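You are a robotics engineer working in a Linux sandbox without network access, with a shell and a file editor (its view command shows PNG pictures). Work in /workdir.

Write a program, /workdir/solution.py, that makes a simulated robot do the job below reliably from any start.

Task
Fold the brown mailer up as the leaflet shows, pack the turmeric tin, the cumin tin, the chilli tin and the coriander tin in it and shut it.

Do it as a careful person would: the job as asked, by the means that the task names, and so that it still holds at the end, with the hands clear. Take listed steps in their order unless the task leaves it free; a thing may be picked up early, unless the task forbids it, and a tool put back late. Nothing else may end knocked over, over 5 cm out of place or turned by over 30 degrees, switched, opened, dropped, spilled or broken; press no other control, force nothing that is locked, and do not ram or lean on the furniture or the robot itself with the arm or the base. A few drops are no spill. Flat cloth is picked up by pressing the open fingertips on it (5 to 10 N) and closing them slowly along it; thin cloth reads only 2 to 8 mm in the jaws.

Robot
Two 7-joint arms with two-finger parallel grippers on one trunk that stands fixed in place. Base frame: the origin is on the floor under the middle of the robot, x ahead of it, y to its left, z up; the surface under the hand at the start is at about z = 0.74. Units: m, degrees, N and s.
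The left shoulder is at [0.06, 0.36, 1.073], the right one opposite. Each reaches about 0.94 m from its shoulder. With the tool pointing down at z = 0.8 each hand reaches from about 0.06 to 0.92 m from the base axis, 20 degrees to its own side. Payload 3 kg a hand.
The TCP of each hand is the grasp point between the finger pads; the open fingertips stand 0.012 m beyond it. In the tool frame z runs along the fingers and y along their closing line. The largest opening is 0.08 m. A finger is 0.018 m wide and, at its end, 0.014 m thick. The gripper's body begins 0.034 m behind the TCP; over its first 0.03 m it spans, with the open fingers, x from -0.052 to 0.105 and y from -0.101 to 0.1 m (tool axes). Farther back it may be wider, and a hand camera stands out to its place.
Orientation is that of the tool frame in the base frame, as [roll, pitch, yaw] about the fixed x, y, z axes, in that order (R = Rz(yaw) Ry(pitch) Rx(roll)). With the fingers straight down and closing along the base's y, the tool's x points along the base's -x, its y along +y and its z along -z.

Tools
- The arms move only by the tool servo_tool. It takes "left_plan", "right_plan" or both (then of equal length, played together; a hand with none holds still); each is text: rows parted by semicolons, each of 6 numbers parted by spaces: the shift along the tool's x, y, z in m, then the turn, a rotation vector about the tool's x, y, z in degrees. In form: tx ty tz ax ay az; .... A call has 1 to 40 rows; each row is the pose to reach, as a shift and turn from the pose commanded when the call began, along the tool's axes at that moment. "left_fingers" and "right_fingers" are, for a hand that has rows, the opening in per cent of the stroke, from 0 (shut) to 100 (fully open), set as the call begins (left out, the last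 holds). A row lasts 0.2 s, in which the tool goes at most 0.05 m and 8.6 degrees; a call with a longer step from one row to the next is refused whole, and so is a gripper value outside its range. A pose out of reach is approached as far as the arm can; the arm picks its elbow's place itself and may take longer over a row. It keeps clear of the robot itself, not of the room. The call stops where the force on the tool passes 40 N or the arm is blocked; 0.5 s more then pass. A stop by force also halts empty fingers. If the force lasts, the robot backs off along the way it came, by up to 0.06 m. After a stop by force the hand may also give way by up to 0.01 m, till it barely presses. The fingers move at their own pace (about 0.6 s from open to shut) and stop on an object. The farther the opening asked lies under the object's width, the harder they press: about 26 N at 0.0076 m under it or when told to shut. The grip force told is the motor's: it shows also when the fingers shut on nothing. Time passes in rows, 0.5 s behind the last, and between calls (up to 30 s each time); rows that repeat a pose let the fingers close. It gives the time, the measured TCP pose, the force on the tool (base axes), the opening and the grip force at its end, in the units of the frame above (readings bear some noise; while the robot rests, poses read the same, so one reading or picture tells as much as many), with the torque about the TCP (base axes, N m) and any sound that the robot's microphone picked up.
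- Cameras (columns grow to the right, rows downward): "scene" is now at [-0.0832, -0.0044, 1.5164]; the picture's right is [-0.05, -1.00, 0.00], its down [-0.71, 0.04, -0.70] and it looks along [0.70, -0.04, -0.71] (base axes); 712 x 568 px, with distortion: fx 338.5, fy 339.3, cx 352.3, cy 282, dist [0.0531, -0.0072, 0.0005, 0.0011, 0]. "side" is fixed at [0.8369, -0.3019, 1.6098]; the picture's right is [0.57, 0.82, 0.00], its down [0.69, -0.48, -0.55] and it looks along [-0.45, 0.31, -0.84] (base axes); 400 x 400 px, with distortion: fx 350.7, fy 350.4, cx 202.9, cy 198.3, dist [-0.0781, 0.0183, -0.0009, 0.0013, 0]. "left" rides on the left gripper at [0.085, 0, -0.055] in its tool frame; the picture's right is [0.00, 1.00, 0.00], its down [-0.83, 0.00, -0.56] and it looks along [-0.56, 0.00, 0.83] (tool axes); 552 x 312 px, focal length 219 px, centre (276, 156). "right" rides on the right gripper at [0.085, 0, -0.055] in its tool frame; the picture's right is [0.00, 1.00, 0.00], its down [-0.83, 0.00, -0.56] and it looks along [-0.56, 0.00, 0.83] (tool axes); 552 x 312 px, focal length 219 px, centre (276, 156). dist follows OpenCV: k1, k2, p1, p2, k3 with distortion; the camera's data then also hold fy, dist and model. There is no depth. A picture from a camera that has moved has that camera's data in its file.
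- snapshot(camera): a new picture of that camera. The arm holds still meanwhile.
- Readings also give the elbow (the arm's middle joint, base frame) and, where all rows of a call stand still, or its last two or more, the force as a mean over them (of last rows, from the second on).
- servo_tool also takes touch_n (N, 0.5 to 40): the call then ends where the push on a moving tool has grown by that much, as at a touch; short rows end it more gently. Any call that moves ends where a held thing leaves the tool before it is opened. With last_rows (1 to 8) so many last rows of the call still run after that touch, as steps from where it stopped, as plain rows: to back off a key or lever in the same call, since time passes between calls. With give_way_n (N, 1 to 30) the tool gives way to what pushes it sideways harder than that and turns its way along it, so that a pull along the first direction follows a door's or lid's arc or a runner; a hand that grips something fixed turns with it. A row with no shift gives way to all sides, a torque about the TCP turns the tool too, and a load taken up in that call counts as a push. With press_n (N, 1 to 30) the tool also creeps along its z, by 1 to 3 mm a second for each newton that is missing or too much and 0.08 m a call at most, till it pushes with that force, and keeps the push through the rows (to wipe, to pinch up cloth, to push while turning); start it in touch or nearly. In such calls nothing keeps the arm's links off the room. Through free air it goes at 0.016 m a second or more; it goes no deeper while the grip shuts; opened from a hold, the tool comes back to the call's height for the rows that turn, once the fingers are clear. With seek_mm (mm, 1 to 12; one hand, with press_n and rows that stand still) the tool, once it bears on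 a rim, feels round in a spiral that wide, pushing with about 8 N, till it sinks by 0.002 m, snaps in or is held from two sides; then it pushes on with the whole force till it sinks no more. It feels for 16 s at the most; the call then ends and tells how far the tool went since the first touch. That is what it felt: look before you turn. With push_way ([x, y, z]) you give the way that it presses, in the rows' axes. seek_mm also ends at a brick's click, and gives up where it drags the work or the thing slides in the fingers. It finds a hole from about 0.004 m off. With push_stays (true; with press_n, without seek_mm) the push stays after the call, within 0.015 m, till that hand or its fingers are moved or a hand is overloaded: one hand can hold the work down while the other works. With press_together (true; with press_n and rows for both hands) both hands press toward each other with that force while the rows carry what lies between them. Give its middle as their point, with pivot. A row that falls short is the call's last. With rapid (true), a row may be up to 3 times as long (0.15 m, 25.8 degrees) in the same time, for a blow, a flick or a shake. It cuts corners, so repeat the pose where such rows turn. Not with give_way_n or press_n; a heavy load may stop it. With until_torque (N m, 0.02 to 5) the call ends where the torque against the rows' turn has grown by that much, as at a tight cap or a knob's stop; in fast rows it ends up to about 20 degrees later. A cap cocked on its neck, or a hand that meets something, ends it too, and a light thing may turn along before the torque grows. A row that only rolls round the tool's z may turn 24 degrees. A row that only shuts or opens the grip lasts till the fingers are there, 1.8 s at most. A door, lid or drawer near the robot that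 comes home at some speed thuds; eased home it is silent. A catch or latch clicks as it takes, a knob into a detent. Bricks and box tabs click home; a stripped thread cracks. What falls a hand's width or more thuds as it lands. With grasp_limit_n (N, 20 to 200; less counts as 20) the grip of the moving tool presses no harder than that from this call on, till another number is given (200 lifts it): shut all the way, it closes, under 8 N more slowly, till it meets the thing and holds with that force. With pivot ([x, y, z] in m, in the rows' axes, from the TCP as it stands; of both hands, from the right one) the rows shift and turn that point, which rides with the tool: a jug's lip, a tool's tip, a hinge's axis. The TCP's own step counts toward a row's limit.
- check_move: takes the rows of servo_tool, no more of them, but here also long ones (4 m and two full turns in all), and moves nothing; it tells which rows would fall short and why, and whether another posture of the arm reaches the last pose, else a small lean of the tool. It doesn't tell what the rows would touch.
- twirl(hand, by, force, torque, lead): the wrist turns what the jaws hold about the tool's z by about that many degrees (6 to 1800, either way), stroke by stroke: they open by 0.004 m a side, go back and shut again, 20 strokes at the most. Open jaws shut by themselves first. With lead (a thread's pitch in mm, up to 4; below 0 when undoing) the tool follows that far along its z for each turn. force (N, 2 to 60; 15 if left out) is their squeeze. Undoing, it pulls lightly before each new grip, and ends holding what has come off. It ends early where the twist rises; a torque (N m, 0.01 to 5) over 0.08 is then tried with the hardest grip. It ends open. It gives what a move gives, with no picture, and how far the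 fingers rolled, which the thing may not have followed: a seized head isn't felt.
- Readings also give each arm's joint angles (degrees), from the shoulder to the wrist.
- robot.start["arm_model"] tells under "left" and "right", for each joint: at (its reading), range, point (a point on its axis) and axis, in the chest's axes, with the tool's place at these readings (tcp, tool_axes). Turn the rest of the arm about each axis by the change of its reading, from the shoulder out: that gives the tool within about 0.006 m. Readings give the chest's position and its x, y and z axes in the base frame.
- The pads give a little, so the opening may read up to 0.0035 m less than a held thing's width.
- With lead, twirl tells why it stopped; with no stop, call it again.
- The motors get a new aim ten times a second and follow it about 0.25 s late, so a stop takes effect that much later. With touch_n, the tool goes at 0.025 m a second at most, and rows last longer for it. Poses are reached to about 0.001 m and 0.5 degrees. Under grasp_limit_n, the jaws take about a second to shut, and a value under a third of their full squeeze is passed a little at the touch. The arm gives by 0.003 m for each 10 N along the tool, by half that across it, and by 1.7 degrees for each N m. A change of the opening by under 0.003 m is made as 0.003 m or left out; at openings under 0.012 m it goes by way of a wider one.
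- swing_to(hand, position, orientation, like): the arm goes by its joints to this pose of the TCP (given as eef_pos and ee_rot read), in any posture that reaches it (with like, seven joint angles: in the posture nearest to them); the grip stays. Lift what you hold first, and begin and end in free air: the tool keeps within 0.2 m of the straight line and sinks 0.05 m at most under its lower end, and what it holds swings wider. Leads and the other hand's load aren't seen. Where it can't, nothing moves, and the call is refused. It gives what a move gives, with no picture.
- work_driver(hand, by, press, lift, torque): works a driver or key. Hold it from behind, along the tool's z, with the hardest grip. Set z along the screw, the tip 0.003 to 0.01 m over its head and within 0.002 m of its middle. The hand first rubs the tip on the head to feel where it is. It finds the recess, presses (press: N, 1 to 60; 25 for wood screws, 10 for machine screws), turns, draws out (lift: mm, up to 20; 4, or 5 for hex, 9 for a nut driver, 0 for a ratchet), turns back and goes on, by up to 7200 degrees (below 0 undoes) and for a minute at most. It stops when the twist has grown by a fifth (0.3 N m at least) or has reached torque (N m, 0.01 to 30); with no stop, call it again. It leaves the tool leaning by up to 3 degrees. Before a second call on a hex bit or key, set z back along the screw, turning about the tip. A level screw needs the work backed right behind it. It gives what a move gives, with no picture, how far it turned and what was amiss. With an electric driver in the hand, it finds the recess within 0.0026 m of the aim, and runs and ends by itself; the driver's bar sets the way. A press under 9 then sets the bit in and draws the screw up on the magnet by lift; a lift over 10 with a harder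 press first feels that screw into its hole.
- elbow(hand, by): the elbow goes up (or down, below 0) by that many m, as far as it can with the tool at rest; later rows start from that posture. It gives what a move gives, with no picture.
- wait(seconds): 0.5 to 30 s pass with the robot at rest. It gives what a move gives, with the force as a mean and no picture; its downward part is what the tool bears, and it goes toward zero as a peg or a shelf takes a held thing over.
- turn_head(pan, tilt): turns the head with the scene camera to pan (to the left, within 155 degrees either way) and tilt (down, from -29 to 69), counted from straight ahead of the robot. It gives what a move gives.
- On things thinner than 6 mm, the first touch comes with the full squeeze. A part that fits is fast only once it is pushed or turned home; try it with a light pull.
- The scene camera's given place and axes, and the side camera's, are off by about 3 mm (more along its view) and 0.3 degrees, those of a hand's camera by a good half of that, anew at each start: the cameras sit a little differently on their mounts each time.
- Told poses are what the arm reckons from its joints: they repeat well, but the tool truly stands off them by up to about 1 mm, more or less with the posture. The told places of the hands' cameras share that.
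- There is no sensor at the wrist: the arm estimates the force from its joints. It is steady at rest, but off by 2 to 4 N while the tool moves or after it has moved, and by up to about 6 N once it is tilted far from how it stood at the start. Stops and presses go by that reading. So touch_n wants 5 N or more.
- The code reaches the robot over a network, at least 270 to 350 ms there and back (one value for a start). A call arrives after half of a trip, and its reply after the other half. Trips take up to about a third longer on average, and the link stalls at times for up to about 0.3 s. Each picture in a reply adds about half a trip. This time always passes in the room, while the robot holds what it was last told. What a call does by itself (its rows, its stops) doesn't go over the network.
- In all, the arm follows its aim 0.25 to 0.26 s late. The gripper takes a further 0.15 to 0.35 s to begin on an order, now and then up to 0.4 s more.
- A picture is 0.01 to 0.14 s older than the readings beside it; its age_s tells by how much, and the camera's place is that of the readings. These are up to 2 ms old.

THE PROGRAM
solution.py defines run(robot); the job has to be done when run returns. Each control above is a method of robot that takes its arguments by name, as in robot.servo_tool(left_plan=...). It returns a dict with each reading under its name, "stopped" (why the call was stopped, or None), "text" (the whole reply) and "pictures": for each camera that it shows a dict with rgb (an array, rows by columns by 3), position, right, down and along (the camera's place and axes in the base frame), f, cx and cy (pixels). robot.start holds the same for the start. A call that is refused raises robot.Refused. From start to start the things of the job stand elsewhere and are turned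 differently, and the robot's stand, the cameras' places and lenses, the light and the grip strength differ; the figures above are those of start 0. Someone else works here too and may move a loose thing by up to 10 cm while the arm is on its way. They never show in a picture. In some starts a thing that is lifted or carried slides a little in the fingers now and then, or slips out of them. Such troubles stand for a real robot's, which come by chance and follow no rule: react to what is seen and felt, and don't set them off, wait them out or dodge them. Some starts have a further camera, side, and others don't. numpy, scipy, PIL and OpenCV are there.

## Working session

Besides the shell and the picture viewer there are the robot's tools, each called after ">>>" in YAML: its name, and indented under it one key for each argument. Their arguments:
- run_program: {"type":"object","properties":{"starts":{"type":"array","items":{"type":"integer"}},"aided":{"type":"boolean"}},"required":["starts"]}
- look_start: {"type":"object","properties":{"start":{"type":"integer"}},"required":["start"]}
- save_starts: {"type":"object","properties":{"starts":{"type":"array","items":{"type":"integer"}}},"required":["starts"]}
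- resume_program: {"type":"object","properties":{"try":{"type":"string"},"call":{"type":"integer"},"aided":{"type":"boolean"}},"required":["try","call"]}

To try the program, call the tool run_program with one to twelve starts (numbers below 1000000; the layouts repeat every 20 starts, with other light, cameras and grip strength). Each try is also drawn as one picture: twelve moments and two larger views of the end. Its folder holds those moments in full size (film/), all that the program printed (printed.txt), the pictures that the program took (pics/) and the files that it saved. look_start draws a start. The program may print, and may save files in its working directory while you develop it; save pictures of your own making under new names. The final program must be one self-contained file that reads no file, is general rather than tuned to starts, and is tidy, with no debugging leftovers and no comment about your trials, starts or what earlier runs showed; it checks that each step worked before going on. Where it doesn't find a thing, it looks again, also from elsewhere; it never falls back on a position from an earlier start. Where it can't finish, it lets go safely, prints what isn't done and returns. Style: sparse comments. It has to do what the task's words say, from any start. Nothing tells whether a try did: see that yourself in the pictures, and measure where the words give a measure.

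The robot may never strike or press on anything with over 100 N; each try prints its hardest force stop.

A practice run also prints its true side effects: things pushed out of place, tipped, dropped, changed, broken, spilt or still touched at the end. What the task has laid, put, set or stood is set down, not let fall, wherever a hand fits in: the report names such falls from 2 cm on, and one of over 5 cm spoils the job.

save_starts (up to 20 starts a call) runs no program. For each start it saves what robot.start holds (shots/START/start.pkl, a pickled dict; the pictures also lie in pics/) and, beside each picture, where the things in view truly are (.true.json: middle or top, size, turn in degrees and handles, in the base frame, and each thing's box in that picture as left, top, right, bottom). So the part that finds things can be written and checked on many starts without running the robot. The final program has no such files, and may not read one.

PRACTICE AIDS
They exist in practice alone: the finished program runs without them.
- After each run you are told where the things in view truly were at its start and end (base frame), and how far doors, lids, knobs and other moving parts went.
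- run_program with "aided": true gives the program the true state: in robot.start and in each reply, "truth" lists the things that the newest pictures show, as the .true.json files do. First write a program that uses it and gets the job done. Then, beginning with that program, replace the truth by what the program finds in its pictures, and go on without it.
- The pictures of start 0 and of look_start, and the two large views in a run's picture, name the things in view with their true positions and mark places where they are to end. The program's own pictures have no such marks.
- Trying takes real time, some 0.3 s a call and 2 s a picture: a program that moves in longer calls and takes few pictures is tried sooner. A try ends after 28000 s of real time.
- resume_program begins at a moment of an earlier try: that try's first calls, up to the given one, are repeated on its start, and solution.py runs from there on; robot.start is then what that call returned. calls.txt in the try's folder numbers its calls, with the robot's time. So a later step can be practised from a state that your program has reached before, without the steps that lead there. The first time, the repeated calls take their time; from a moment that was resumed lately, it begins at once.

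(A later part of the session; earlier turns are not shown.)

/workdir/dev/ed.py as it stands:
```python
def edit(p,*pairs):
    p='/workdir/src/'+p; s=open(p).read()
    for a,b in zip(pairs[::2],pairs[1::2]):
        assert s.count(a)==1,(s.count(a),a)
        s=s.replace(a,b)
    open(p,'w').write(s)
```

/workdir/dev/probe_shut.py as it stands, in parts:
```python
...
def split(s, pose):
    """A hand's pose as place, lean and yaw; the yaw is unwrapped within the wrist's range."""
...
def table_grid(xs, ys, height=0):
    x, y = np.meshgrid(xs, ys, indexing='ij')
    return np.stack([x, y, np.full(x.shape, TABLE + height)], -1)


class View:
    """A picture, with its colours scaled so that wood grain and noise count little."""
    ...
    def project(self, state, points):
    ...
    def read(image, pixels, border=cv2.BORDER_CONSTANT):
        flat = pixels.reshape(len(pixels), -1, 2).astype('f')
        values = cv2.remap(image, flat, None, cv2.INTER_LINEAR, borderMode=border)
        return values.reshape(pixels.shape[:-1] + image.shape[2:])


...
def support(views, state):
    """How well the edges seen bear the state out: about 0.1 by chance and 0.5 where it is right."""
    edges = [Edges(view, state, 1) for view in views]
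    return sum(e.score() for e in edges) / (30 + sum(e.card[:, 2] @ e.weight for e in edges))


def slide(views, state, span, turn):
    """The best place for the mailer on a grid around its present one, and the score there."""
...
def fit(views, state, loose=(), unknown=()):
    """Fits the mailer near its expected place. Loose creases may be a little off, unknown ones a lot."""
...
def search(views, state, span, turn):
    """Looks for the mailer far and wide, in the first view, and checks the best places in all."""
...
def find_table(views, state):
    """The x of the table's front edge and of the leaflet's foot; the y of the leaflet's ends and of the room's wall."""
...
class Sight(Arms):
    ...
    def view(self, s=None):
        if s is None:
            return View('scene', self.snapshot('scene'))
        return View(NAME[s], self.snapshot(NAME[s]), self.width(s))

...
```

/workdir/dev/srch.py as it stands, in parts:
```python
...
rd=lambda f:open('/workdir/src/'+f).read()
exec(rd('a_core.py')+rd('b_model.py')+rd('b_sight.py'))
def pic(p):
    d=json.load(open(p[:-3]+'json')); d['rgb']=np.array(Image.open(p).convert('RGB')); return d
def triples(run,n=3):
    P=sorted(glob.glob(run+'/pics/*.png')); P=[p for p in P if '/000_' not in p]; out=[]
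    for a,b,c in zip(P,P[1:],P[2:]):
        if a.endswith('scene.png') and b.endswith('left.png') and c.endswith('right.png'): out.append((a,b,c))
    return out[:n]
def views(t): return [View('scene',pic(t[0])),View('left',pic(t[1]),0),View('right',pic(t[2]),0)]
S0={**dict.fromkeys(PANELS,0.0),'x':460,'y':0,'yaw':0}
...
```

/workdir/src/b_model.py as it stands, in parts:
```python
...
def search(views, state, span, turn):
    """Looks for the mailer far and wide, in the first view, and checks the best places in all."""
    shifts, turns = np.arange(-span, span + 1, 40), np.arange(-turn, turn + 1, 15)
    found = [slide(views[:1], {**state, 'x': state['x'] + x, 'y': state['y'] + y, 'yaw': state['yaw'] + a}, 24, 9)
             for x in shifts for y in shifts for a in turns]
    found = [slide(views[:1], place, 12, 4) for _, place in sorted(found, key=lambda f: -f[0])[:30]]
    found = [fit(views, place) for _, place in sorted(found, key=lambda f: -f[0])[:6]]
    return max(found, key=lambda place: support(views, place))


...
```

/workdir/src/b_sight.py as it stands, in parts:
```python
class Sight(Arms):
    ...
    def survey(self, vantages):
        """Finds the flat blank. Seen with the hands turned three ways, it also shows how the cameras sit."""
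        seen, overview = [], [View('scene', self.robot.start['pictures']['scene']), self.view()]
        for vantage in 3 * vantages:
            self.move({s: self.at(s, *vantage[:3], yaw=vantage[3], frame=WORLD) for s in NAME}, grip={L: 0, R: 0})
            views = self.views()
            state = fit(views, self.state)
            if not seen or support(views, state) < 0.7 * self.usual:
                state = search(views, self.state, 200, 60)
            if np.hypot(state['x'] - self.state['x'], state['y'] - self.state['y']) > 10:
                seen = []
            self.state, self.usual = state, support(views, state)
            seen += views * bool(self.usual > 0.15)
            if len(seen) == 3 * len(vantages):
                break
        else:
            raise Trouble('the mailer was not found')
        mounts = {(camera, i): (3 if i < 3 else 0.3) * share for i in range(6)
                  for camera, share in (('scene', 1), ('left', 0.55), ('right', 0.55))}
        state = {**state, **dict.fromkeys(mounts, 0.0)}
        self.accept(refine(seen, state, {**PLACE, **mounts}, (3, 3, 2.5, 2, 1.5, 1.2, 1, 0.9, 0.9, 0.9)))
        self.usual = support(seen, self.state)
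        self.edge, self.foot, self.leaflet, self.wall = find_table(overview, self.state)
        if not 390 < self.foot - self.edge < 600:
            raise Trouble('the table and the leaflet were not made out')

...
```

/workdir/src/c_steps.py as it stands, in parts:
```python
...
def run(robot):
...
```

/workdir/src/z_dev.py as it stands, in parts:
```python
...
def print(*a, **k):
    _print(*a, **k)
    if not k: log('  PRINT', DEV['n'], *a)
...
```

```bash
cd /workdir && nproc && ls shots | wc -l && cat > dev/srch2.py <<'EOF'
import sys,os; os.environ['OMP_NUM_THREADS']=os.environ['OPENBLAS_NUM_THREADS']='1'; sys.path.insert(0,'dev')
from srch import *
import pickle,multiprocessing as mp
cv2.setNumThreads(1)
def coarse(V):
    sh,tu=np.arange(-200,201,40),np.arange(-60,61,15)
    return sorted([slide(V,{**S0,'x':460+x,'y':y,'yaw':a},24,9) for x in sh for y in sh for a in tu],key=lambda f:-f[0])
def one(run):
    T=triples(run,3); out=[]; Vs=[views(t) for t in T]
    true=max((search(V,S0,200,60) for V in Vs[1:]),key=lambda s:support(Vs[0],s)); true=fit(Vs[0],true)
    near=lambda s:np.hypot(s['x']-true['x'],s['y']-true['y'])<16 and abs(s['yaw']-true['yaw'])<6
    for V in Vs[:1]:
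        for W in (V[:1],V):
            t=time.time(); C=coarse(W); r=next((i for i,(_,s) in enumerate(C) if near(s)),-1); o=next(c for c,s in C if not near(s))
            out.append((r,round(C[r][0]/o,2).item(),round(time.time()-t)))
    return run[5:],Vs[0][0].lens['f'],[round(support([v],true),2).item() for v in Vs[0]],out
if __name__=='__main__':
    runs=sorted(glob.glob('runs/085*')+glob.glob('runs/079*')+glob.glob('runs/078*'))
    with mp.Pool() as p:
        for r in p.imap(one,runs): print(*r,flush=True)
EOF
timeout 570 python3 dev/srch2.py
```

```text
2
20
078_start32 297.3 [0.15, 0.34, 0.41] [(3, 0.85, 14), (0, 5.33, 38)]
078_start37 305.9 [0.17, 0.47, 0.27] [(0, 1.38, 14), (0, 4.54, 37)]
078_start38 267.5 [0.21, 0.42, 0.34] [(0, 1.9, 13), (0, 19.63, 38)]
078_start40 257.1 [0.23, 0.4, 0.2] [(0, 1.5, 12), (0, 4.92, 37)]
078_start41 264.6 [0.23, 0.36, 0.43] [(0, 1.66, 15), (0, 4.94, 41)]
078_start43 258.4 [0.19, 0.46, 0.35] [(0, 1.94, 15), (0, 6.65, 41)]
078_start49 342.8 [0.21, 0.26, 0.32] [(0, 1.56, 17), (0, 3.86, 46)]
078_start54 259.7 [0.2, 0.42, 0.46] [(0, 1.4, 16), (0, 2.73, 46)]
078_start56 282.8 [0.18, 0.35, 0.36] [(0, 1.43, 15), (0, 5.72, 41)]
078_start66 256.4 [0.1, 0.47, 0.46] [(3, 0.94, 14), (0, 4.45, 38)]
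079_start10019 289.1 [0.23, 0.43, 0.4] [(0, 1.88, 16), (0, 3.76, 41)]
079_start1002 263.9 [0.16, 0.42, 0.45] [(0, 1.43, 15), (0, 6.37, 44)]
```

>>> save_starts:
  starts: [301,302,303,304,305,306,307,308,309,310,311,312,313,314,315,316,317,318,319,320]

```text
shots/301: start.pkl, pics/000_scene.true.json, pics/000_right.true.json, pics/000_left.true.json, pics/000_side.true.json
shots/302: start.pkl, pics/000_scene.true.json, pics/000_right.true.json, pics/000_left.true.json, pics/000_side.true.json
shots/303: start.pkl, pics/000_scene.true.json, pics/000_right.true.json, pics/000_left.true.json, pics/000_side.true.json
shots/304: start.pkl, pics/000_scene.true.json, pics/000_right.true.json, pics/000_left.true.json, pics/000_side.true.json
shots/305: start.pkl, pics/000_scene.true.json, pics/000_right.true.json, pics/000_left.true.json, pics/000_side.true.json
shots/306: start.pkl, pics/000_scene.true.json, pics/000_right.true.json, pics/000_left.true.json, pics/000_side.true.json
shots/307: start.pkl, pics/000_scene.true.json, pics/000_right.true.json, pics/000_left.true.json, pics/000_side.true.json
shots/308: start.pkl, pics/000_scene.true.json, pics/000_right.true.json, pics/000_left.true.json, pics/000_side.true.json
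shots/309: start.pkl, pics/000_scene.true.json, pics/000_right.true.json, pics/000_left.true.json, pics/000_side.true.json
shots/310: start.pkl, pics/000_scene.true.json, pics/000_right.true.json, pics/000_left.true.json, pics/000_side.true.json
shots/311: start.pkl, pics/000_scene.true.json, pics/000_right.true.json, pics/000_left.true.json, pics/000_side.true.json
shots/312: start.pkl, pics/000_scene.true.json, pics/000_right.true.json, pics/000_left.true.json, pics/000_side.true.json
shots/313: start.pkl, pics/000_scene.true.json, pics/000_right.true.json, pics/000_left.true.json, pics/000_side.true.json
shots/314: start.pkl, pics/000_scene.true.json, pics/000_right.true.json, pics/000_left.true.json, pics/000_side.true.json
shots/315: start.pkl, pics/000_scene.true.json, pics/000_right.true.json, pics/000_left.true.json, pics/000_side.true.json
shots/316: start.pkl, pics/000_scene.true.json, pics/000_right.true.json, pics/000_left.true.json, pics/000_side.true.json
shots/317: start.pkl, pics/000_scene.true.json, pics/000_right.true.json, pics/000_left.true.json, pics/000_side.true.json
shots/318: start.pkl, pics/000_scene.true.json, pics/000_right.true.json, pics/000_left.true.json, pics/000_side.true.json
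shots/319: start.pkl, pics/000_scene.true.json, pics/000_right.true.json, pics/000_left.true.json, pics/000_side.true.json
shots/320: start.pkl, pics/000_scene.true.json, pics/000_right.true.json, pics/000_left.true.json, pics/000_side.true.json
```

```bash
cd /workdir && python3 - <<'EOF'
import sys; sys.path.insert(0,'dev')
from ed import edit
edit('b_model.py',
 '"""Looks for the mailer far and wide, in the first view, and checks the best places in all."""','"""Looks for the mailer far and wide, and fits it at the best places."""',
 "found = [slide(views[:1], {**state,","found = [slide(views, {**state,",
 "found = [slide(views[:1], place, 12, 4)","found = [slide(views, place, 12, 4)")
edit('b_sight.py',
 "        for vantage in 3 * vantages:\n","        ahead = self.state\n        for vantage in 3 * vantages:\n",
 "search(views, self.state, 200, 60)","search(views, ahead, 200, 60)")
EOF
python3 dev/srch.py; sed -n '/^def tint/,$p' src/b_model.py; sed -n 1,243p src/c_steps.py | sed -n '30,243p'
```

```text
[498.4 -34.7  29.6] 0.41 41.8 true [498.4 -34.7  29.6] 0.41 [np.float64(0.15), np.float64(0.45), np.float64(0.4)] coarse 17.5 [502.  -35.   30.5] fine 17.7
[498.6 -34.1  29.6] 0.42 39.0 true [498.6 -34.1  29.6] 0.42 [np.float64(0.17), np.float64(0.48), np.float64(0.39)] coarse 20.0 [498.  -35.   30.5] fine 20.5
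[498.9 -35.4  29.3] 0.37 33.4 true [498.9 -35.4  29.3] 0.37 [np.float64(0.16), np.float64(0.4), np.float64(0.36)] coarse 19.9 [502.  -35.   30.5] fine 20.3
def tint(views, state, place):
    """How yellow, plain, red and green a tin's rim and side are."""
    turn = np.arange(0, 360, 15)
    rim = np.concatenate([np.c_[place + r * np.c_[cos(turn), sin(turn)], 0 * turn + TABLE + z]
                          for r, z in ((18, 26), (20, 18))])
    colours = [view.read(view.colour, pixels)[view.read(view.clear - view.pale, pixels) > 0.9]
               for view in views for pixels in [view.project(state, rim)]]
    low, high = np.percentile(np.concatenate(colours + [np.zeros((1, 3))]), [15, 85], axis=0)
    return [high[1] - 0.2, 0.1, high[0] - 0.15, -1.5 * low[0] - 0.1]


def find_table(views, state):
    """The x of the table's front edge and of the leaflet's foot; the y of the leaflet's ends and of the room's wall."""
    xs, ys = np.arange(195, 1000), np.arange(-700, 440, 4)
    pixels = [view.project(state, table_grid(xs, ys)) for view in views]
    shade = np.median([view.read(view.colour, p)[:, ys > -500, 2] for view, p in zip(views, pixels)], axis=0)
    edge = xs[np.median(shade[6:290] - shade[:284], axis=1).argmax() + 3]
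    pale = np.min([view.read(view.pale, p) for view, p in zip(views, pixels)], axis=0)
    row = np.argmax((pale[:, abs(ys) < 470].mean(1) > 0.2) & (xs > edge + 380))
    band = np.convolve(pale[row + 4:row + 20].max(0) * (ys > -500), np.ones(105), 'same')
    middle = ys[band > band.max() - 3].mean()
    beyond = (pale[abs(xs - edge - 200) < 180].mean(0) > 0.6) & (ys < -500)
    return edge, xs[row], (middle - 215, middle + 215), ys[beyond].max(initial=ys[0])
class Job(Sight):
    """The steps of the job. s is the hand at work and -s the other one."""

    def __init__(self, robot):
        super().__init__(robot)
        self.grasp, self.locked, self.eased, self.left_posture = None, [], False, ELBOW_OUT

    def aside(self, s, yaw=45, height=130):
        self.go(s, self.over(s, self.at(s, 520, 270, height, yaw=yaw, frame=WORLD), height), 200)

    def rest(self, s):
        goal = self.at(s, 520, 280, 150, yaw=45, frame=WORLD)
        if not np.allclose(goal, self.aim[s], atol=0.01):
            self.go(s, [self.over(s, goal, 110)[0], goal], 220, turn=42, soft=True)
            if self.reply['stopped']:
                raise Trouble(self.reply['stopped'])
        self.settle(s, goal, self.left_posture if s == L else ELBOW_UP)

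    def rest_both(self):
        for s in NAME:
            self.rest(s)

    def press(self, s, u, v, cross, grip, **lean):
        """Holds a flat panel down."""
        self.go(s, self.over(s, self.at(s, u, v, 8, **lean), cross), 200, grip)
        self.go(s, self.at(s, u, v, 4, **lean), 10)
        self.go(s, self.at(s, u, v, -4, **lean), 3)

    # Tins

    def tin_pose(self, s, place, z, lean, yaw=0):
        return self.at(s, 0, 0, z, back=lean, frame=on_table(*place, -s * yaw))

    def in_box(self, place):
        return (inv(self.box) @ [*place, TABLE, 1])[:2]

    def boxed(self, place):
        return self.state['left outer wall'] > 60 and (abs(self.in_box(place)) < [45, 78]).all()

    def stowed(self, place):
        """Whether a tin is in the box and leaves room for the wings and the tuck flap."""
        return self.boxed(place) and self.in_box(place)[0] > -27 and abs(self.in_box(place)[1]) < 52

    def parked(self, place):
        return 275 < abs(place[1]) < 410 and self.foot - 105 < place[0] < self.foot - 30

    def find_tins(self):
        views = self.look()
        for x, y, yaw in ((440, 310, 10), (440, 200, 70), (460, 200, 120)):
            if self.spot_tins(views):
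                break
            self.move({s: self.at(s, x, y, 240, yaw=yaw, frame=WORLD) for s in NAME})
            views += self.views()
        else:
            self.spot_tins(views, any_way_up=True)
        if len(views) > 3:
            self.rest_both()

    def plan_grab(self, s, name, leans):
        """The lean, the yaw, the opening and the way in that leave the hand the most room."""
        place, points = self.tins[name], self.obstacles(name)
        shoulder = np.array([60, s * 360, 1073])
        easy = np.interp(norm(place - shoulder[:2]), [300, 550], [8, -10])
        choices = product(leans, range(-90, 121, 15), (55, 100, 240), (70, 60) if name in self.fallen else (62, 48))
        choices = sorted((abs(yaw - 20) / 40 + abs(lean - easy) / 6 + height / 50 - width / 5, lean, yaw, height, width)
                         for lean, yaw, height, width in choices)
        best, plan = -8, None
        for cost, lean, yaw, height, width in choices:
            if 15 - cost <= best:
                break
            way = [self.tin_pose(s, p, z, lean, yaw)
                   for p, z in (((520, s * 280), height), (place, height), (place, 55))]
            grip = self.tin_pose(s, place, 15.4, lean, yaw)
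            passed = [rigid(a[:3, 3] + t * (b - a)[:3, 3], a[:3, :3])
                      for a, b in zip(way, way[1:]) for t in (0.4, 0.6, 0.8, 0.9, 1)]
            room = min(clearance(pose, width, points) for pose in passed + [grip])
            stretch = max(792, *(norm((pose @ [0, 0, -210, 1])[:3] - shoulder) for pose in (way[1], grip))) - 792
            if room > -3 and room - cost - 2 * stretch > best:
                best, plan = room - cost - 2 * stretch, (lean, yaw, width, way)
        if plan is None:
            raise Trouble(f'the hand has no room at the {name} tin')
        return plan

    def grab(self, s, name, leans):
        """Takes hold of a tin. Gives the hand's lean, or None if it has come back empty."""
        lean, yaw, width, way = self.plan_grab(s, name, leans)
        self.go(s, self.over(s, way[0], 150)[1:], 150, width)
        if self.tins[name][0] > self.foot or self.tins[name][1] < self.wall + 125:
            self.go(s, way[1:], 25, touch_n=14)
        else:
            self.go(s, way[1:], 110)
        place = self.tins[name] if name in self.fallen else self.tin_below(s, self.tins[name])
        if place is not None:
            self.go(s, self.tin_pose(s, place, 45, lean, yaw), 40)
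            if self.go(s, self.tin_pose(s, place, 15.4, lean, yaw), 18, soft=True):
                self.jaws(s, 0)
                if 22 < self.width(s) < width - 5:
                    return lean
                self.jaws(s, width)
        self.go(s, way[::-1], 80)
        return None

    def route(self, s, name, goal):
        """A short, clear and low way for the held tin, to just above the goal."""
        start, points = self.aim[s], self.obstacles(name)
        turns = [start[:2, 3], *product(np.arange(440, self.foot - 50, 60), s * np.arange(200, 381, 60))]
        ways = [[raised(pose, lift) for pose in (start, rigid([*turn, start[2, 3]], start[:3, :3]), goal)]
                + [raised(goal, 7)] for lift in (7, 38, 85, 225) for turn in turns]
        best, chosen = -np.inf, None
        for way in ways:
            rows = self.rows(s, way, 100, 40)
            cost = len(rows) / 5 + (way[0] - start)[2, 3] / 30
            if 15 - cost > best:
                room = sorted(clearance(pose, 39, points, True) for pose in rows)
                worth = (room[0] + np.mean(room[:5])) / 2 + 5 * min(room[0], 0) - cost
                best, chosen = (worth, way) if worth > best else (best, chosen)
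        return chosen

    def bring(self, s, way):
        arrived = self.go(s, way, 100, soft=True)
        if not arrived:
            self.wait(0.5)
        return arrived and self.width(s) > 22

    def set_down(self, s, floor=0, limit=np.inf):
        """Lowers a held tin till it stands, and lets go unless that is higher than the limit."""
        if self.width(s) > 22:
            self.go(s, raised(self.aim[s], floor + 14.7 - self.tip_height(s)), 10, soft=True, touch_n=8)
        down = self.width(s) > 22 and self.tip_height(s) < limit
        if down:
            self.jaws(s, self.width(s) + 6.4, 3)
        return down

    def park(self, name):
        """Sets a tin in a far corner, clear of the blank and the hands."""
        s = L if self.tins[name][1] > 0 else R
        others = [p for k, p in self.tins.items() if k != name]
        spots = [np.array([self.foot - x, s * y]) for x in (60, 90) for y in range(290, 400, 10)]
        spot = max(spots, key=lambda q: min([norm(q - p) for p in others] + [78]))
        lean = self.grab(s, name, (8, 0, -10, -20))
        if lean is not None:
            self.bring(s, self.route(s, name, self.tin_pose(s, spot, 15.4, lean)))
            self.set_down(s, 0)
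            self.go(s, raised(self.aim[s], 35), 80)
        self.rest(s)

    def park_tins(self):
        for _ in range(12):
            self.find_tins()
            todo = [k for k, p in self.tins.items() if not self.parked(p)]
            if not todo:
                return
            self.park(max(todo, key=lambda k: self.tins[k][0]))
        raise Trouble('the tins could not be moved aside')

    def slide_tin(self, s, name, slot):
        """Draws a tin that has fallen into the box to its place, by the fingertips on its top."""
        def at(place, z):
            return self.at(s, np.clip(place[0], -30, 5), s * np.clip(place[1], -56, 56), z, back=-10)

        place = self.in_box(self.tins[name])
        self.go(s, [at((-25, place[1]), 90), at((-20, place[1]), 62)], 110, 0)
        touched = not self.go(s, [at(place, 46), at(place, 25)], 10, soft=True, touch_n=6)
        z = self.tip_height(s) - 1.5
        return touched and self.go(s, [at(place, z), at(slot, z)], 20, soft=True)

    def pack(self, name, slot):
        def at(u, z):
            return self.at(s, u, s * slot[1], z, back=-10)

        s = L if self.tins[name][1] > 0 else R
        outside = self.at(s, -25, 215, 82, back=-10)
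        # The upright lid keeps the hand from the rear row, so those tins are pushed there.
        u = min(5, slot[0])
        if self.boxed(self.tins[name]):
            self.go(s, outside)
            placed = self.slide_tin(s, name, (u, slot[1]))
        elif self.grab(s, name, (-10,)) is None:
            return
        else:
            placed = self.bring(s, self.route(s, name, raised(outside, -66.6))) and not self.moved()
            placed = placed and self.bring(s, [outside, at(-22, 82), at(min(u, -15), 52), at(u, 45)])
            placed = placed and self.set_down(s, 2 * HALF, 32)
        if placed and u < slot[0]:
            self.go(s, [at(u, 46), at(-28, 46)], 40)
            self.jaws(s, 0)
            if self.go(s, at(-28, 19), 18, soft=True, touch_n=10):
                self.go(s, at(-4, 19), 25, soft=True)
        if (abs(self.in_box(self.aim[s][:2, 3])) < [75, 150]).all():
            self.go(s, [raised(self.aim[s], 15), self.shifted(s, -10, 0, 82 - self.tip_height(s)), outside], 110)
        if not placed:
            self.set_down(s, 0)

    def pack_tins(self):
        slid = []
        for _ in range(16):
            self.rest_both()
            self.find_tins()
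            todo, free = dict(self.tins), list(SLOTS_FOR_TINS)
            for slot in SLOTS_FOR_TINS:
                there = [k for k, p in todo.items() if norm(self.in_box(p) - slot) < 11 + 5 * slid.count(k) ** 2]
                if there and (25, slot[1]) not in set(free) - {slot}:
                    del todo[there[0]]
                    free.remove(slot)
            if not todo or all(map(self.stowed, self.tins.values())):
                return
            name = max(todo, key=lambda k: (self.boxed(todo[k]), k not in self.fallen, -abs(todo[k][1])))
            slid += [name] * bool(self.boxed(todo[name]))
            if self.parked(todo[name]) or self.boxed(todo[name]):
                self.pack(name, max(free, key=lambda slot: slot[1] * self.in_box(todo[name])[1]))
            else:
                self.park(name)

    # Front wall
```

>>> save_starts:
  starts: [321,322,323,324,325,326,327,328,329,330,331,332,333,334,335,336,337,338,339,340]

```text
shots/321: start.pkl, pics/000_scene.true.json, pics/000_right.true.json, pics/000_left.true.json, pics/000_side.true.json
shots/322: start.pkl, pics/000_scene.true.json, pics/000_right.true.json, pics/000_left.true.json, pics/000_side.true.json
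shots/323: start.pkl, pics/000_scene.true.json, pics/000_right.true.json, pics/000_left.true.json, pics/000_side.true.json
shots/324: start.pkl, pics/000_scene.true.json, pics/000_right.true.json, pics/000_left.true.json, pics/000_side.true.json
shots/325: start.pkl, pics/000_scene.true.json, pics/000_right.true.json, pics/000_left.true.json, pics/000_side.true.json
shots/326: start.pkl, pics/000_scene.true.json, pics/000_right.true.json, pics/000_left.true.json, pics/000_side.true.json
shots/327: start.pkl, pics/000_scene.true.json, pics/000_right.true.json, pics/000_left.true.json, pics/000_side.true.json
shots/328: start.pkl, pics/000_scene.true.json, pics/000_right.true.json, pics/000_left.true.json, pics/000_side.true.json
shots/329: start.pkl, pics/000_scene.true.json, pics/000_right.true.json, pics/000_left.true.json, pics/000_side.true.json
shots/330: start.pkl, pics/000_scene.true.json, pics/000_right.true.json, pics/000_left.true.json, pics/000_side.true.json
shots/331: start.pkl, pics/000_scene.true.json, pics/000_right.true.json, pics/000_left.true.json, pics/000_side.true.json
shots/332: start.pkl, pics/000_scene.true.json, pics/000_right.true.json, pics/000_left.true.json, pics/000_side.true.json
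shots/333: start.pkl, pics/000_scene.true.json, pics/000_right.true.json, pics/000_left.true.json, pics/000_side.true.json
shots/334: start.pkl, pics/000_scene.true.json, pics/000_right.true.json, pics/000_left.true.json, pics/000_side.true.json
shots/335: start.pkl, pics/000_scene.true.json, pics/000_right.true.json, pics/000_left.true.json, pics/000_side.true.json
shots/336: start.pkl, pics/000_scene.true.json, pics/000_right.true.json, pics/000_left.true.json, pics/000_side.true.json
shots/337: start.pkl, pics/000_scene.true.json, pics/000_right.true.json, pics/000_left.true.json, pics/000_side.true.json
shots/338: start.pkl, pics/000_scene.true.json, pics/000_right.true.json, pics/000_left.true.json, pics/000_side.true.json
shots/339: start.pkl, pics/000_scene.true.json, pics/000_right.true.json, pics/000_left.true.json, pics/000_side.true.json
shots/340: start.pkl, pics/000_scene.true.json, pics/000_right.true.json, pics/000_left.true.json, pics/000_side.true.json
```

>>> save_starts:
  starts: [341,342,343,344,345,346,347,348,349,350,351,352,353,354,355,356,357,358,359,360]

```text
shots/341: start.pkl, pics/000_scene.true.json, pics/000_right.true.json, pics/000_left.true.json, pics/000_side.true.json
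shots/342: start.pkl, pics/000_scene.true.json, pics/000_right.true.json, pics/000_left.true.json, pics/000_side.true.json
shots/343: start.pkl, pics/000_scene.true.json, pics/000_right.true.json, pics/000_left.true.json, pics/000_side.true.json
shots/344: start.pkl, pics/000_scene.true.json, pics/000_right.true.json, pics/000_left.true.json, pics/000_side.true.json
shots/345: start.pkl, pics/000_scene.true.json, pics/000_right.true.json, pics/000_left.true.json, pics/000_side.true.json
shots/346: start.pkl, pics/000_scene.true.json, pics/000_right.true.json, pics/000_left.true.json, pics/000_side.true.json
shots/347: start.pkl, pics/000_scene.true.json, pics/000_right.true.json, pics/000_left.true.json, pics/000_side.true.json
shots/348: start.pkl, pics/000_scene.true.json, pics/000_right.true.json, pics/000_left.true.json, pics/000_side.true.json
shots/349: start.pkl, pics/000_scene.true.json, pics/000_right.true.json, pics/000_left.true.json, pics/000_side.true.json
shots/350: start.pkl, pics/000_scene.true.json, pics/000_right.true.json, pics/000_left.true.json, pics/000_side.true.json
shots/351: start.pkl, pics/000_scene.true.json, pics/000_right.true.json, pics/000_left.true.json, pics/000_side.true.json
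shots/352: start.pkl, pics/000_scene.true.json, pics/000_right.true.json, pics/000_left.true.json, pics/000_side.true.json
shots/353: start.pkl, pics/000_scene.true.json, pics/000_right.true.json, pics/000_left.true.json, pics/000_side.true.json
shots/354: start.pkl, pics/000_scene.true.json, pics/000_right.true.json, pics/000_left.true.json, pics/000_side.true.json
shots/355: start.pkl, pics/000_scene.true.json, pics/000_right.true.json, pics/000_left.true.json, pics/000_side.true.json
shots/356: start.pkl, pics/000_scene.true.json, pics/000_right.true.json, pics/000_left.true.json, pics/000_side.true.json
shots/357: start.pkl, pics/000_scene.true.json, pics/000_right.true.json, pics/000_left.true.json, pics/000_side.true.json
shots/358: start.pkl, pics/000_scene.true.json, pics/000_right.true.json, pics/000_left.true.json, pics/000_side.true.json
shots/359: start.pkl, pics/000_scene.true.json, pics/000_right.true.json, pics/000_left.true.json, pics/000_side.true.json
shots/360: start.pkl, pics/000_scene.true.json, pics/000_right.true.json, pics/000_left.true.json, pics/000_side.true.json
```

>>> save_starts:
  starts: [361,362,363,364,365,366,367,368,369,370,371,372,373,374,375,376,377,378,379,380]

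```text
shots/361: start.pkl, pics/000_scene.true.json, pics/000_right.true.json, pics/000_left.true.json, pics/000_side.true.json
shots/362: start.pkl, pics/000_scene.true.json, pics/000_right.true.json, pics/000_left.true.json, pics/000_side.true.json
shots/363: start.pkl, pics/000_scene.true.json, pics/000_right.true.json, pics/000_left.true.json, pics/000_side.true.json
shots/364: start.pkl, pics/000_scene.true.json, pics/000_right.true.json, pics/000_left.true.json, pics/000_side.true.json
shots/365: start.pkl, pics/000_scene.true.json, pics/000_right.true.json, pics/000_left.true.json, pics/000_side.true.json
shots/366: start.pkl, pics/000_scene.true.json, pics/000_right.true.json, pics/000_left.true.json, pics/000_side.true.json
shots/367: start.pkl, pics/000_scene.true.json, pics/000_right.true.json, pics/000_left.true.json, pics/000_side.true.json
shots/368: start.pkl, pics/000_scene.true.json, pics/000_right.true.json, pics/000_left.true.json, pics/000_side.true.json
shots/369: start.pkl, pics/000_scene.true.json, pics/000_right.true.json, pics/000_left.true.json, pics/000_side.true.json
shots/370: start.pkl, pics/000_scene.true.json, pics/000_right.true.json, pics/000_left.true.json, pics/000_side.true.json
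shots/371: start.pkl, pics/000_scene.true.json, pics/000_right.true.json, pics/000_left.true.json, pics/000_side.true.json
shots/372: start.pkl, pics/000_scene.true.json, pics/000_right.true.json, pics/000_left.true.json, pics/000_side.true.json
shots/373: start.pkl, pics/000_scene.true.json, pics/000_right.true.json, pics/000_left.true.json, pics/000_side.true.json
shots/374: start.pkl, pics/000_scene.true.json, pics/000_right.true.json, pics/000_left.true.json, pics/000_side.true.json
shots/375: start.pkl, pics/000_scene.true.json, pics/000_right.true.json, pics/000_left.true.json, pics/000_side.true.json
shots/376: start.pkl, pics/000_scene.true.json, pics/000_right.true.json, pics/000_left.true.json, pics/000_side.true.json
shots/377: start.pkl, pics/000_scene.true.json, pics/000_right.true.json, pics/000_left.true.json, pics/000_side.true.json
shots/378: start.pkl, pics/000_scene.true.json, pics/000_right.true.json, pics/000_left.true.json, pics/000_side.true.json
shots/379: start.pkl, pics/000_scene.true.json, pics/000_right.true.json, pics/000_left.true.json, pics/000_side.true.json
shots/380: start.pkl, pics/000_scene.true.json, pics/000_right.true.json, pics/000_left.true.json, pics/000_side.true.json
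```

>>> save_starts:
  starts: [381,382,383,384,385,386,387,388,389,390,391,392,393,394,395,396,397,398,399,400]

```text
shots/381: start.pkl, pics/000_scene.true.json, pics/000_right.true.json, pics/000_left.true.json, pics/000_side.true.json
shots/382: start.pkl, pics/000_scene.true.json, pics/000_right.true.json, pics/000_left.true.json, pics/000_side.true.json
shots/383: start.pkl, pics/000_scene.true.json, pics/000_right.true.json, pics/000_left.true.json, pics/000_side.true.json
shots/384: start.pkl, pics/000_scene.true.json, pics/000_right.true.json, pics/000_left.true.json, pics/000_side.true.json
shots/385: start.pkl, pics/000_scene.true.json, pics/000_right.true.json, pics/000_left.true.json, pics/000_side.true.json
shots/386: start.pkl, pics/000_scene.true.json, pics/000_right.true.json, pics/000_left.true.json, pics/000_side.true.json
shots/387: start.pkl, pics/000_scene.true.json, pics/000_right.true.json, pics/000_left.true.json, pics/000_side.true.json
shots/388: start.pkl, pics/000_scene.true.json, pics/000_right.true.json, pics/000_left.true.json, pics/000_side.true.json
shots/389: start.pkl, pics/000_scene.true.json, pics/000_right.true.json, pics/000_left.true.json, pics/000_side.true.json
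shots/390: start.pkl, pics/000_scene.true.json, pics/000_right.true.json, pics/000_left.true.json, pics/000_side.true.json
shots/391: start.pkl, pics/000_scene.true.json, pics/000_right.true.json, pics/000_left.true.json, pics/000_side.true.json
shots/392: start.pkl, pics/000_scene.true.json, pics/000_right.true.json, pics/000_left.true.json, pics/000_side.true.json
shots/393: start.pkl, pics/000_scene.true.json, pics/000_right.true.json, pics/000_left.true.json, pics/000_side.true.json
shots/394: start.pkl, pics/000_scene.true.json, pics/000_right.true.json, pics/000_left.true.json, pics/000_side.true.json
shots/395: start.pkl, pics/000_scene.true.json, pics/000_right.true.json, pics/000_left.true.json, pics/000_side.true.json
shots/396: start.pkl, pics/000_scene.true.json, pics/000_right.true.json, pics/000_left.true.json, pics/000_side.true.json
shots/397: start.pkl, pics/000_scene.true.json, pics/000_right.true.json, pics/000_left.true.json, pics/000_side.true.json
shots/398: start.pkl, pics/000_scene.true.json, pics/000_right.true.json, pics/000_left.true.json, pics/000_side.true.json
shots/399: start.pkl, pics/000_scene.true.json, pics/000_right.true.json, pics/000_left.true.json, pics/000_side.true.json
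shots/400: start.pkl, pics/000_scene.true.json, pics/000_right.true.json, pics/000_left.true.json, pics/000_side.true.json
```

```bash
cd /workdir && head -c 600 shots/301/pics/000_scene.true.json | tr -d ' \n'
```

```text
{"time_s":0.0,"things":[{"name":"brownmailer","centre":[0.427,-0.111,0.741],"size":[0.186,0.108,0.003],"yaw":-103.0,"tilt":0,"foot_top_z":[0.74,0.743],"box":[357,286,417,324]},{"name":"turmerictin","centre":[0.488,0.155,0.753],"size":[0.04,0.04,0.026],"yaw":-29.0,"tilt":0,"foot_top_z":[0.74,0.766],"box":[303,280,315,293]},{"name":"brownmailerinside","top":[0.431,-0.112,0.743],"size":[0.142,0.081],"yaw":-103.0},{"name":"cumintin","centre":[0.599,0.285,0.753],"size":[0.04,0.04,0.026],"yaw":-70.0,"tilt":0,"foot_top_z":[
```

```bash
cd /workdir && sed -i "s/'middle'/'centre'/g" dev/cams.py && timeout 560 python3 dev/cams.py 2>&1 | tail -45
```

```text
snoise 304:0.62 343:0.70 322:0.71 351:0.78 | med 1.08 | 344:1.55 384:1.57 380:1.60
sbright 325:88.00 367:90.00 344:92.00 313:93.00 | med 106.00 | 320:131.00 322:132.00 304:134.00
scast 304:0.27 324:0.37 337:0.39 370:0.40 | med 0.52 | 352:0.63 344:0.64 327:0.65
sf 347:253.10 326:256.90 327:257.90 306:260.20 | med 310.30 | 303:357.10 341:358.00 339:359.50
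ssup 379:0.16 362:0.18 349:0.19 325:0.20 | med 0.27 | 303:0.36 368:0.36 311:0.37
ssharp 398:1.83 313:1.83 328:1.84 329:1.85 | med 2.05 | 384:2.38 305:2.38 380:2.40
lnoise 303:0.39 378:0.41 305:0.43 301:0.44 | med 0.66 | 348:1.17 346:1.19 345:1.24
lbright 370:84.00 398:84.00 346:90.00 345:93.00 | med 115.00 | 368:144.00 341:148.00 326:165.00
lcast 349:0.28 303:0.36 324:0.37 325:0.40 | med 0.50 | 327:0.61 334:0.61 352:0.64
lf 301:218.80 302:218.80 303:218.80 304:218.80 | med 218.80 | 398:218.80 399:218.80 400:218.80
lsup 345:0.20 348:0.22 368:0.23 361:0.25 | med 0.35 | 343:0.42 392:0.44 317:0.47
lsharp 394:1.39 398:1.43 305:1.44 369:1.45 | med 1.90 | 393:2.65 386:2.69 348:2.73
rnoise 370:0.39 366:0.41 384:0.42 383:0.43 | med 0.67 | 313:1.05 365:1.07 335:1.09
rbright 393:81.00 334:84.00 362:86.00 374:89.00 | med 116.00 | 387:144.00 385:163.00 383:174.00
rcast 356:0.36 324:0.36 350:0.37 328:0.39 | med 0.52 | 393:0.64 334:0.65 352:0.69
rf 301:218.80 302:218.80 303:218.80 304:218.80 | med 218.80 | 398:218.80 399:218.80 400:218.80
rsup 326:0.09 387:0.14 381:0.15 343:0.16 | med 0.32 | 314:0.45 354:0.46 376:0.48
rsharp 370:1.63 381:1.64 329:1.64 393:1.66 | med 2.19 | 304:3.04 327:3.04 369:3.08
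miss 301:0.00 302:0.00 303:0.00 304:0.00 | med 0.00 | 399:0.00 400:0.00 334:1.00
ghost 301:0.00 302:0.00 303:0.00 304:0.00 | med 0.00 | 399:0.00 400:0.00 334:1.00
0 edge 292..295 foot 720..733 leaf 6..16 wall -540..-528
1 edge 286..291 foot 719..730 leaf -74..-66 wall -640..-628
2 edge 287..291 foot 715..727 leaf -34..-16 wall -588..-580
3 edge 285..293 foot 721..728 leaf 16..32 wall -540..-528
4 edge 288..298 foot 721..735 leaf 16..24 wall -544..-528
5 edge 338..345 foot 758..779 leaf -234..-24 wall -588..-580
6 edge 238..243 foot 670..679 leaf -30..-28 wall -588..-580
7 edge 338..346 foot 775..785 leaf 16..26 wall -548..-532
8 edge 235..246 foot 669..689 leaf -20..-8 wall -592..-580
9 edge 235..250 foot 662..678 leaf -20..-12 wall -592..-580
10 edge 288..294 foot 720..733 leaf -46..-40 wall -584..-580
11 edge 336..348 foot 768..785 leaf 18..28 wall -536..-532
12 edge 332..348 foot 751..774 leaf -188..-170 wall -636..-624
13 edge 285..299 foot 721..734 leaf -16..-8 wall -584..-580
14 edge 386..390 foot 775..823 leaf -352..30 wall -536..-524
15 edge 290..296 foot 728..736 leaf -60..-54 wall -536..-528
16 edge 388..399 foot 769..839 leaf -392..-106 wall -644..-632
17 edge 382..394 foot 778..833 leaf -82..314 wall -644..-632
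18 edge 285..298 foot 714..733 leaf 38..50 wall -544..-528
19 edge 286..295 foot 714..730 leaf -58..-48 wall -636..-628
```

```bash
cd /workdir && cat > dev/tab.py <<'EOF'
import sys,os; os.environ['OMP_NUM_THREADS']=os.environ['OPENBLAS_NUM_THREADS']='1'; sys.path.insert(0,'dev')
from srch import *
import pickle,multiprocessing as mp
runs=sorted(glob.glob('runs/085*')+glob.glob('runs/079*')+glob.glob('runs/078*'))
def marg(V,e):
    xs, ys = np.arange(195, 1000), np.arange(-700, 440, 4)
    pale=np.min([v.read(v.pale,v.project(S0,table_grid(xs,ys))) for v in V],0)[:,abs(ys)<470].mean(1)
    return pale[(xs>e+380)&(xs<e+415)].max(), pale[(xs>e+440)&(xs<e+465)].max()
def one(i):
    rr=[r for r in runs if int(r.split('start')[1])%20==i]; o=[]
    for r in rr:
        rest=View('scene',pic(sorted(glob.glob(r+'/pics/*scene.png'))[1]))
        for st in [r+'/pics/000_scene.png']+[f'shots/{n}/pics/000_scene.png' for n in range(301,401) if n%20==i]:
            V=[View('scene',pic(st)),rest]; e,f,l,w=find_table(V,S0); o.append((e,f-e,np.mean(l),w,*marg(V,e),marg(V[1:],e)[0]))
    o=np.array(o); return i,o.min(0).round(2).tolist(),o.max(0).round(2).tolist()
with mp.Pool() as p:
    for i,a,b in p.map(one,range(20)): print(i,*[f'{k} {x:g}..{y:g}' for k,x,y in zip('edge depth leaf wall before after restonly'.split(),a,b)])
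EOF
timeout 560 python3 dev/tab.py; python3 - <<'EOF'
from PIL import Image
W=Image.new('RGB',(1270,630)); d='/workdir/shots/334/pics/000_'
W.paste(Image.open(d+'scene.png'),(0,0)); W.paste(Image.open(d+'left.png'),(715,0)); W.paste(Image.open(d+'right.png'),(715,315)); W.save('/tmp/a.png')
EOF
```

```text
0 edge 288..295 depth 430..440 leaf 2..12 wall -540..-528 before 0.01..0.03 after 0.36..0.47 restonly 0.21..0.23
1 edge 284..290 depth 435..444 leaf -74..-64 wall -640..-624 before 0..0 after 0.37..0.46 restonly 0.21..0.24
2 edge 289..295 depth 433..438 leaf -22..-20 wall -588..-580 before 0.04..0.07 after 0.33..0.45 restonly 0.21..0.22
3 edge 285..293 depth 433..438 leaf 16..24 wall -540..-536 before 0.06..0.08 after 0.43..0.47 restonly 0.23..0.25
4 edge 289..297 depth 434..439 leaf 20..28 wall -544..-528 before 0..0 after 0.42..0.47 restonly 0.21..0.22
5 edge 343..345 depth 437..440 leaf -30..-22 wall -588..-588 before 0.04..0.12 after 0.36..0.53 restonly 0.33..0.33
6 edge 232..245 depth 428..444 leaf -30..30 wall -588..-580 before 0.03..0.04 after 0.28..0.46 restonly 0.11..0.19
7 edge 342..345 depth 434..441 leaf 22..26 wall -548..-528 before 0.03..0.04 after 0.45..0.47 restonly 0.33..0.33
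8 edge 239..244 depth 436..445 leaf -18..-12 wall -592..-584 before 0..0.03 after 0.39..0.48 restonly 0.15..0.16
9 edge 233..244 depth 427..445 leaf -16..46 wall -592..-572 before 0.03..0.03 after 0.29..0.46 restonly 0.11..0.25
10 edge 291..294 depth 434..439 leaf -46..-42 wall -584..-584 before 0.03..0.05 after 0.45..0.47 restonly 0.21..0.21
11 edge 335..348 depth 430..439 leaf 20..86 wall -536..-528 before 0..0.05 after 0.31..0.53 restonly 0.32..0.36
12 edge 333..347 depth 426..438 leaf -230..-140 wall -640..-636 before 0..0.13 after 0.33..0.5 restonly 0.28..0.3
13 edge 292..295 depth 439..442 leaf -16..-4 wall -588..-588 before 0.07..0.1 after 0.32..0.47 restonly 0.24..0.25
14 edge 386..396 depth 427..446 leaf 22..30 wall -540..-528 before 0..0.19 after 0.33..0.66 restonly 0.3..0.3
15 edge 291..295 depth 439..442 leaf -56..-52 wall -536..-528 before 0.05..0.07 after 0.44..0.47 restonly 0.23..0.23
16 edge 388..398 depth 381..442 leaf -390..-100 wall -644..-624 before 0.03..0.23 after 0.36..0.63 restonly 0.34..0.34
17 edge 387..391 depth 435..442 leaf -84..-76 wall -644..-632 before 0.01..0.12 after 0.42..0.56 restonly 0.33..0.34
18 edge 286..297 depth 431..437 leaf 40..46 wall -544..-536 before 0.01..0.04 after 0.39..0.46 restonly 0.21..0.25
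19 edge 288..294 depth 435..441 leaf -56..4 wall -640..-640 before 0.01..0.02 after 0.31..0.5 restonly 0.21..0.22
```

View /tmp/a.png

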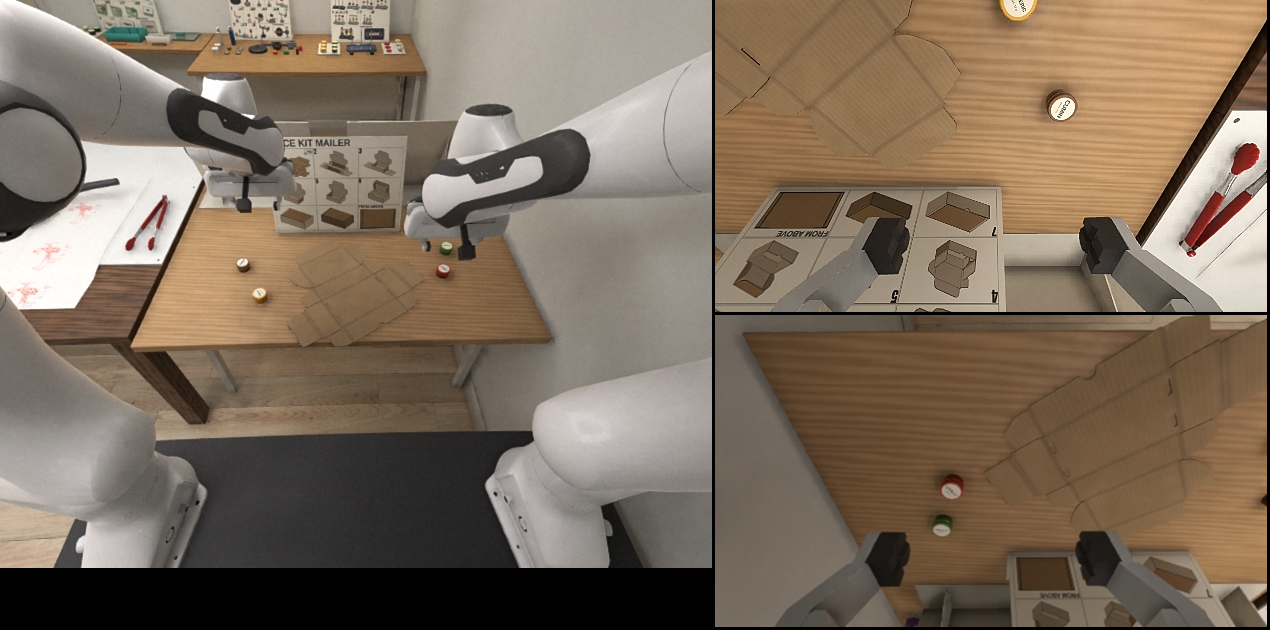

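```bash
cd /workdir && python3 - <<'EOF'
import sys; sys.path.insert(0,'dev')
from ed import edit
edit('b_model.py',
 "    shade = np.median([view.read(view.colour, p)[:, ys > -500, 2] for view, p in zip(views, pixels)], axis=0)\n",
 "    shade = np.median([view.read(view.colour, p)[:, ys > -500, 2] for view, p in zip(views, pixels)\n                       if view.camera == 'scene'], axis=0)\n",
 "    pale = np.min([view.read(view.pale, p) for view, p in zip(views, pixels)], axis=0)\n",
 "    # The arms are pale too, so a place counts as pale only if no view shows wood there.\n    pale = 1 - np.max([view.read((1 - view.pale) * view.clear, p) for view, p in zip(views, pixels)], axis=0)\n")
EOF
cat > dev/tab.py <<'EOF'
import sys,os; os.environ['OMP_NUM_THREADS']=os.environ['OPENBLAS_NUM_THREADS']='1'; sys.path.insert(0,'dev')
from srch import *
import pickle,multiprocessing as mp
runs=sorted(glob.glob('runs/085*')+glob.glob('runs/07[6-9]*'))
def marg(V,e):
    xs, ys = np.arange(195, 1000), np.arange(-700, 440, 4)
    pale=1-np.max([v.read((1-v.pale)*v.clear,v.project(S0,table_grid(xs,ys))) for v in V],0)[:,abs(ys)<470].mean(1)
    return pale[(xs>e+380)&(xs<e+415)].max(), pale[(xs>e+440)&(xs<e+465)].max()
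def one(i):
    rr=[r for r in runs if int(r.split('start')[1])%20==i]; o=[]
    for r in rr:
        rest=[View('scene',pic(sorted(glob.glob(r+'/pics/*scene.png'))[1]))]+[v for t in triples(r,3) for v in views(t)[:int(sys.argv[1])]]
        for st in [r+'/pics/000_scene.png',None]:
            V=([View('scene',pic(st))] if st else [])+rest; e,f,l,w=find_table(V,S0); o.append((e,f,np.mean(l),w,*marg(V,e)))
    o=np.array(o); return i,o.min(0).round(2).tolist(),o.max(0).round(2).tolist()
with mp.Pool() as p:
    for i,a,b in p.map(one,range(20)): print(i,*[f'{k} {x:g}..{y:g}' for k,x,y in zip('edge foot leaf wall before after'.split(),a,b)])
EOF
timeout 560 python3 dev/tab.py 3
```

```text
0 edge 288..295 foot 723..729 leaf 6..8 wall -540..-532 before 0..0.03 after 0.43..0.58
1 edge 284..289 foot 727..730 leaf -72..-70 wall -640..-628 before 0..0.01 after 0.38..0.55
2 edge 293..295 foot 725..731 leaf -28..-22 wall -600..-580 before 0.03..0.07 after 0.44..0.58
3 edge 285..296 foot 724..734 leaf 18..20 wall -540..-536 before 0.05..0.1 after 0.45..0.6
4 edge 289..293 foot 724..728 leaf 20..22 wall -540..-532 before 0..0.03 after 0.45..0.58
5 edge 340..345 foot 760..785 leaf -290..-26 wall -588..-584 before 0.03..0.19 after 0.45..0.72
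6 edge 232..245 foot 674..681 leaf -32..-30 wall -584..-580 before 0..0.04 after 0.34..0.49
7 edge 344..347 foot 763..782 leaf 20..149.56 wall -536..-532 before 0.02..0.2 after 0.45..0.71
8 edge 241..241 foot 679..681 leaf -16..-14 wall -584..-584 before 0..0 after 0.47..0.5
9 edge 234..248 foot 669..679 leaf -16..-14 wall -584..-576 before 0.02..0.04 after 0.36..0.45
10 edge 293..293 foot 728..733 leaf -46..-44 wall -592..-588 before 0.02..0.04 after 0.46..0.59
11 edge 334..340 foot 760..778 leaf 18..93.33 wall -540..-532 before 0..0.18 after 0.39..0.7
12 edge 340..343 foot 761..773 leaf -216..-174 wall -644..-632 before 0..0.18 after 0.38..0.66
13 edge 293..298 foot 732..736 leaf -20..-18 wall -588..-584 before 0.04..0.08 after 0.37..0.59
14 edge 387..396 foot 768..834 leaf -400..20 wall -540..-532 before 0..0.27 after 0.45..0.7
15 edge 293..293 foot 731..735 leaf -58..-56 wall -540..-536 before 0.03..0.03 after 0.46..0.6
16 edge 390..392 foot 771..831 leaf -352..-108 wall -640..-632 before 0.03..0.29 after 0.43..0.71
17 edge 388..389 foot 769..832 leaf -356..-80 wall -640..-636 before 0.03..0.26 after 0.45..0.71
18 edge 289..294 foot 720..727 leaf 40..42 wall -540..-536 before 0.03..0.04 after 0.43..0.6
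19 edge 291..291 foot 725..728 leaf -52..-52 wall -640..-636 before 0..0.02 after 0.46..0.57
```

```bash
cd /workdir && python3 - <<'EOF'
import sys; sys.path.insert(0,'dev')
from srch import *
r='runs/085_start18014'
V=[View('scene',pic(r+'/pics/000_scene.png')),View('scene',pic(sorted(glob.glob(r+'/pics/*scene.png'))[1]))]+[v for t in triples(r,3) for v in views(t)]
xs, ys = np.arange(195, 1000,4), np.arange(-700, 440, 4)
M=[v.read((1-v.pale)*v.clear,v.project(S0,table_grid(xs,ys))) for v in V]; M.append(np.max(M[1:],0))
M=[np.pad(m[::-1,::-1],2,constant_values=.5) for m in M]
cv2.imwrite('/tmp/a.png',255*np.vstack([np.hstack(M[i:i+4]) for i in (0,4,8)]))
EOF
```

```text
[ WARN:0@0.947] global loadsave.cpp:1063 imwrite_ Unsupported depth image for selected encoder is fallbacked to CV_8U.
```

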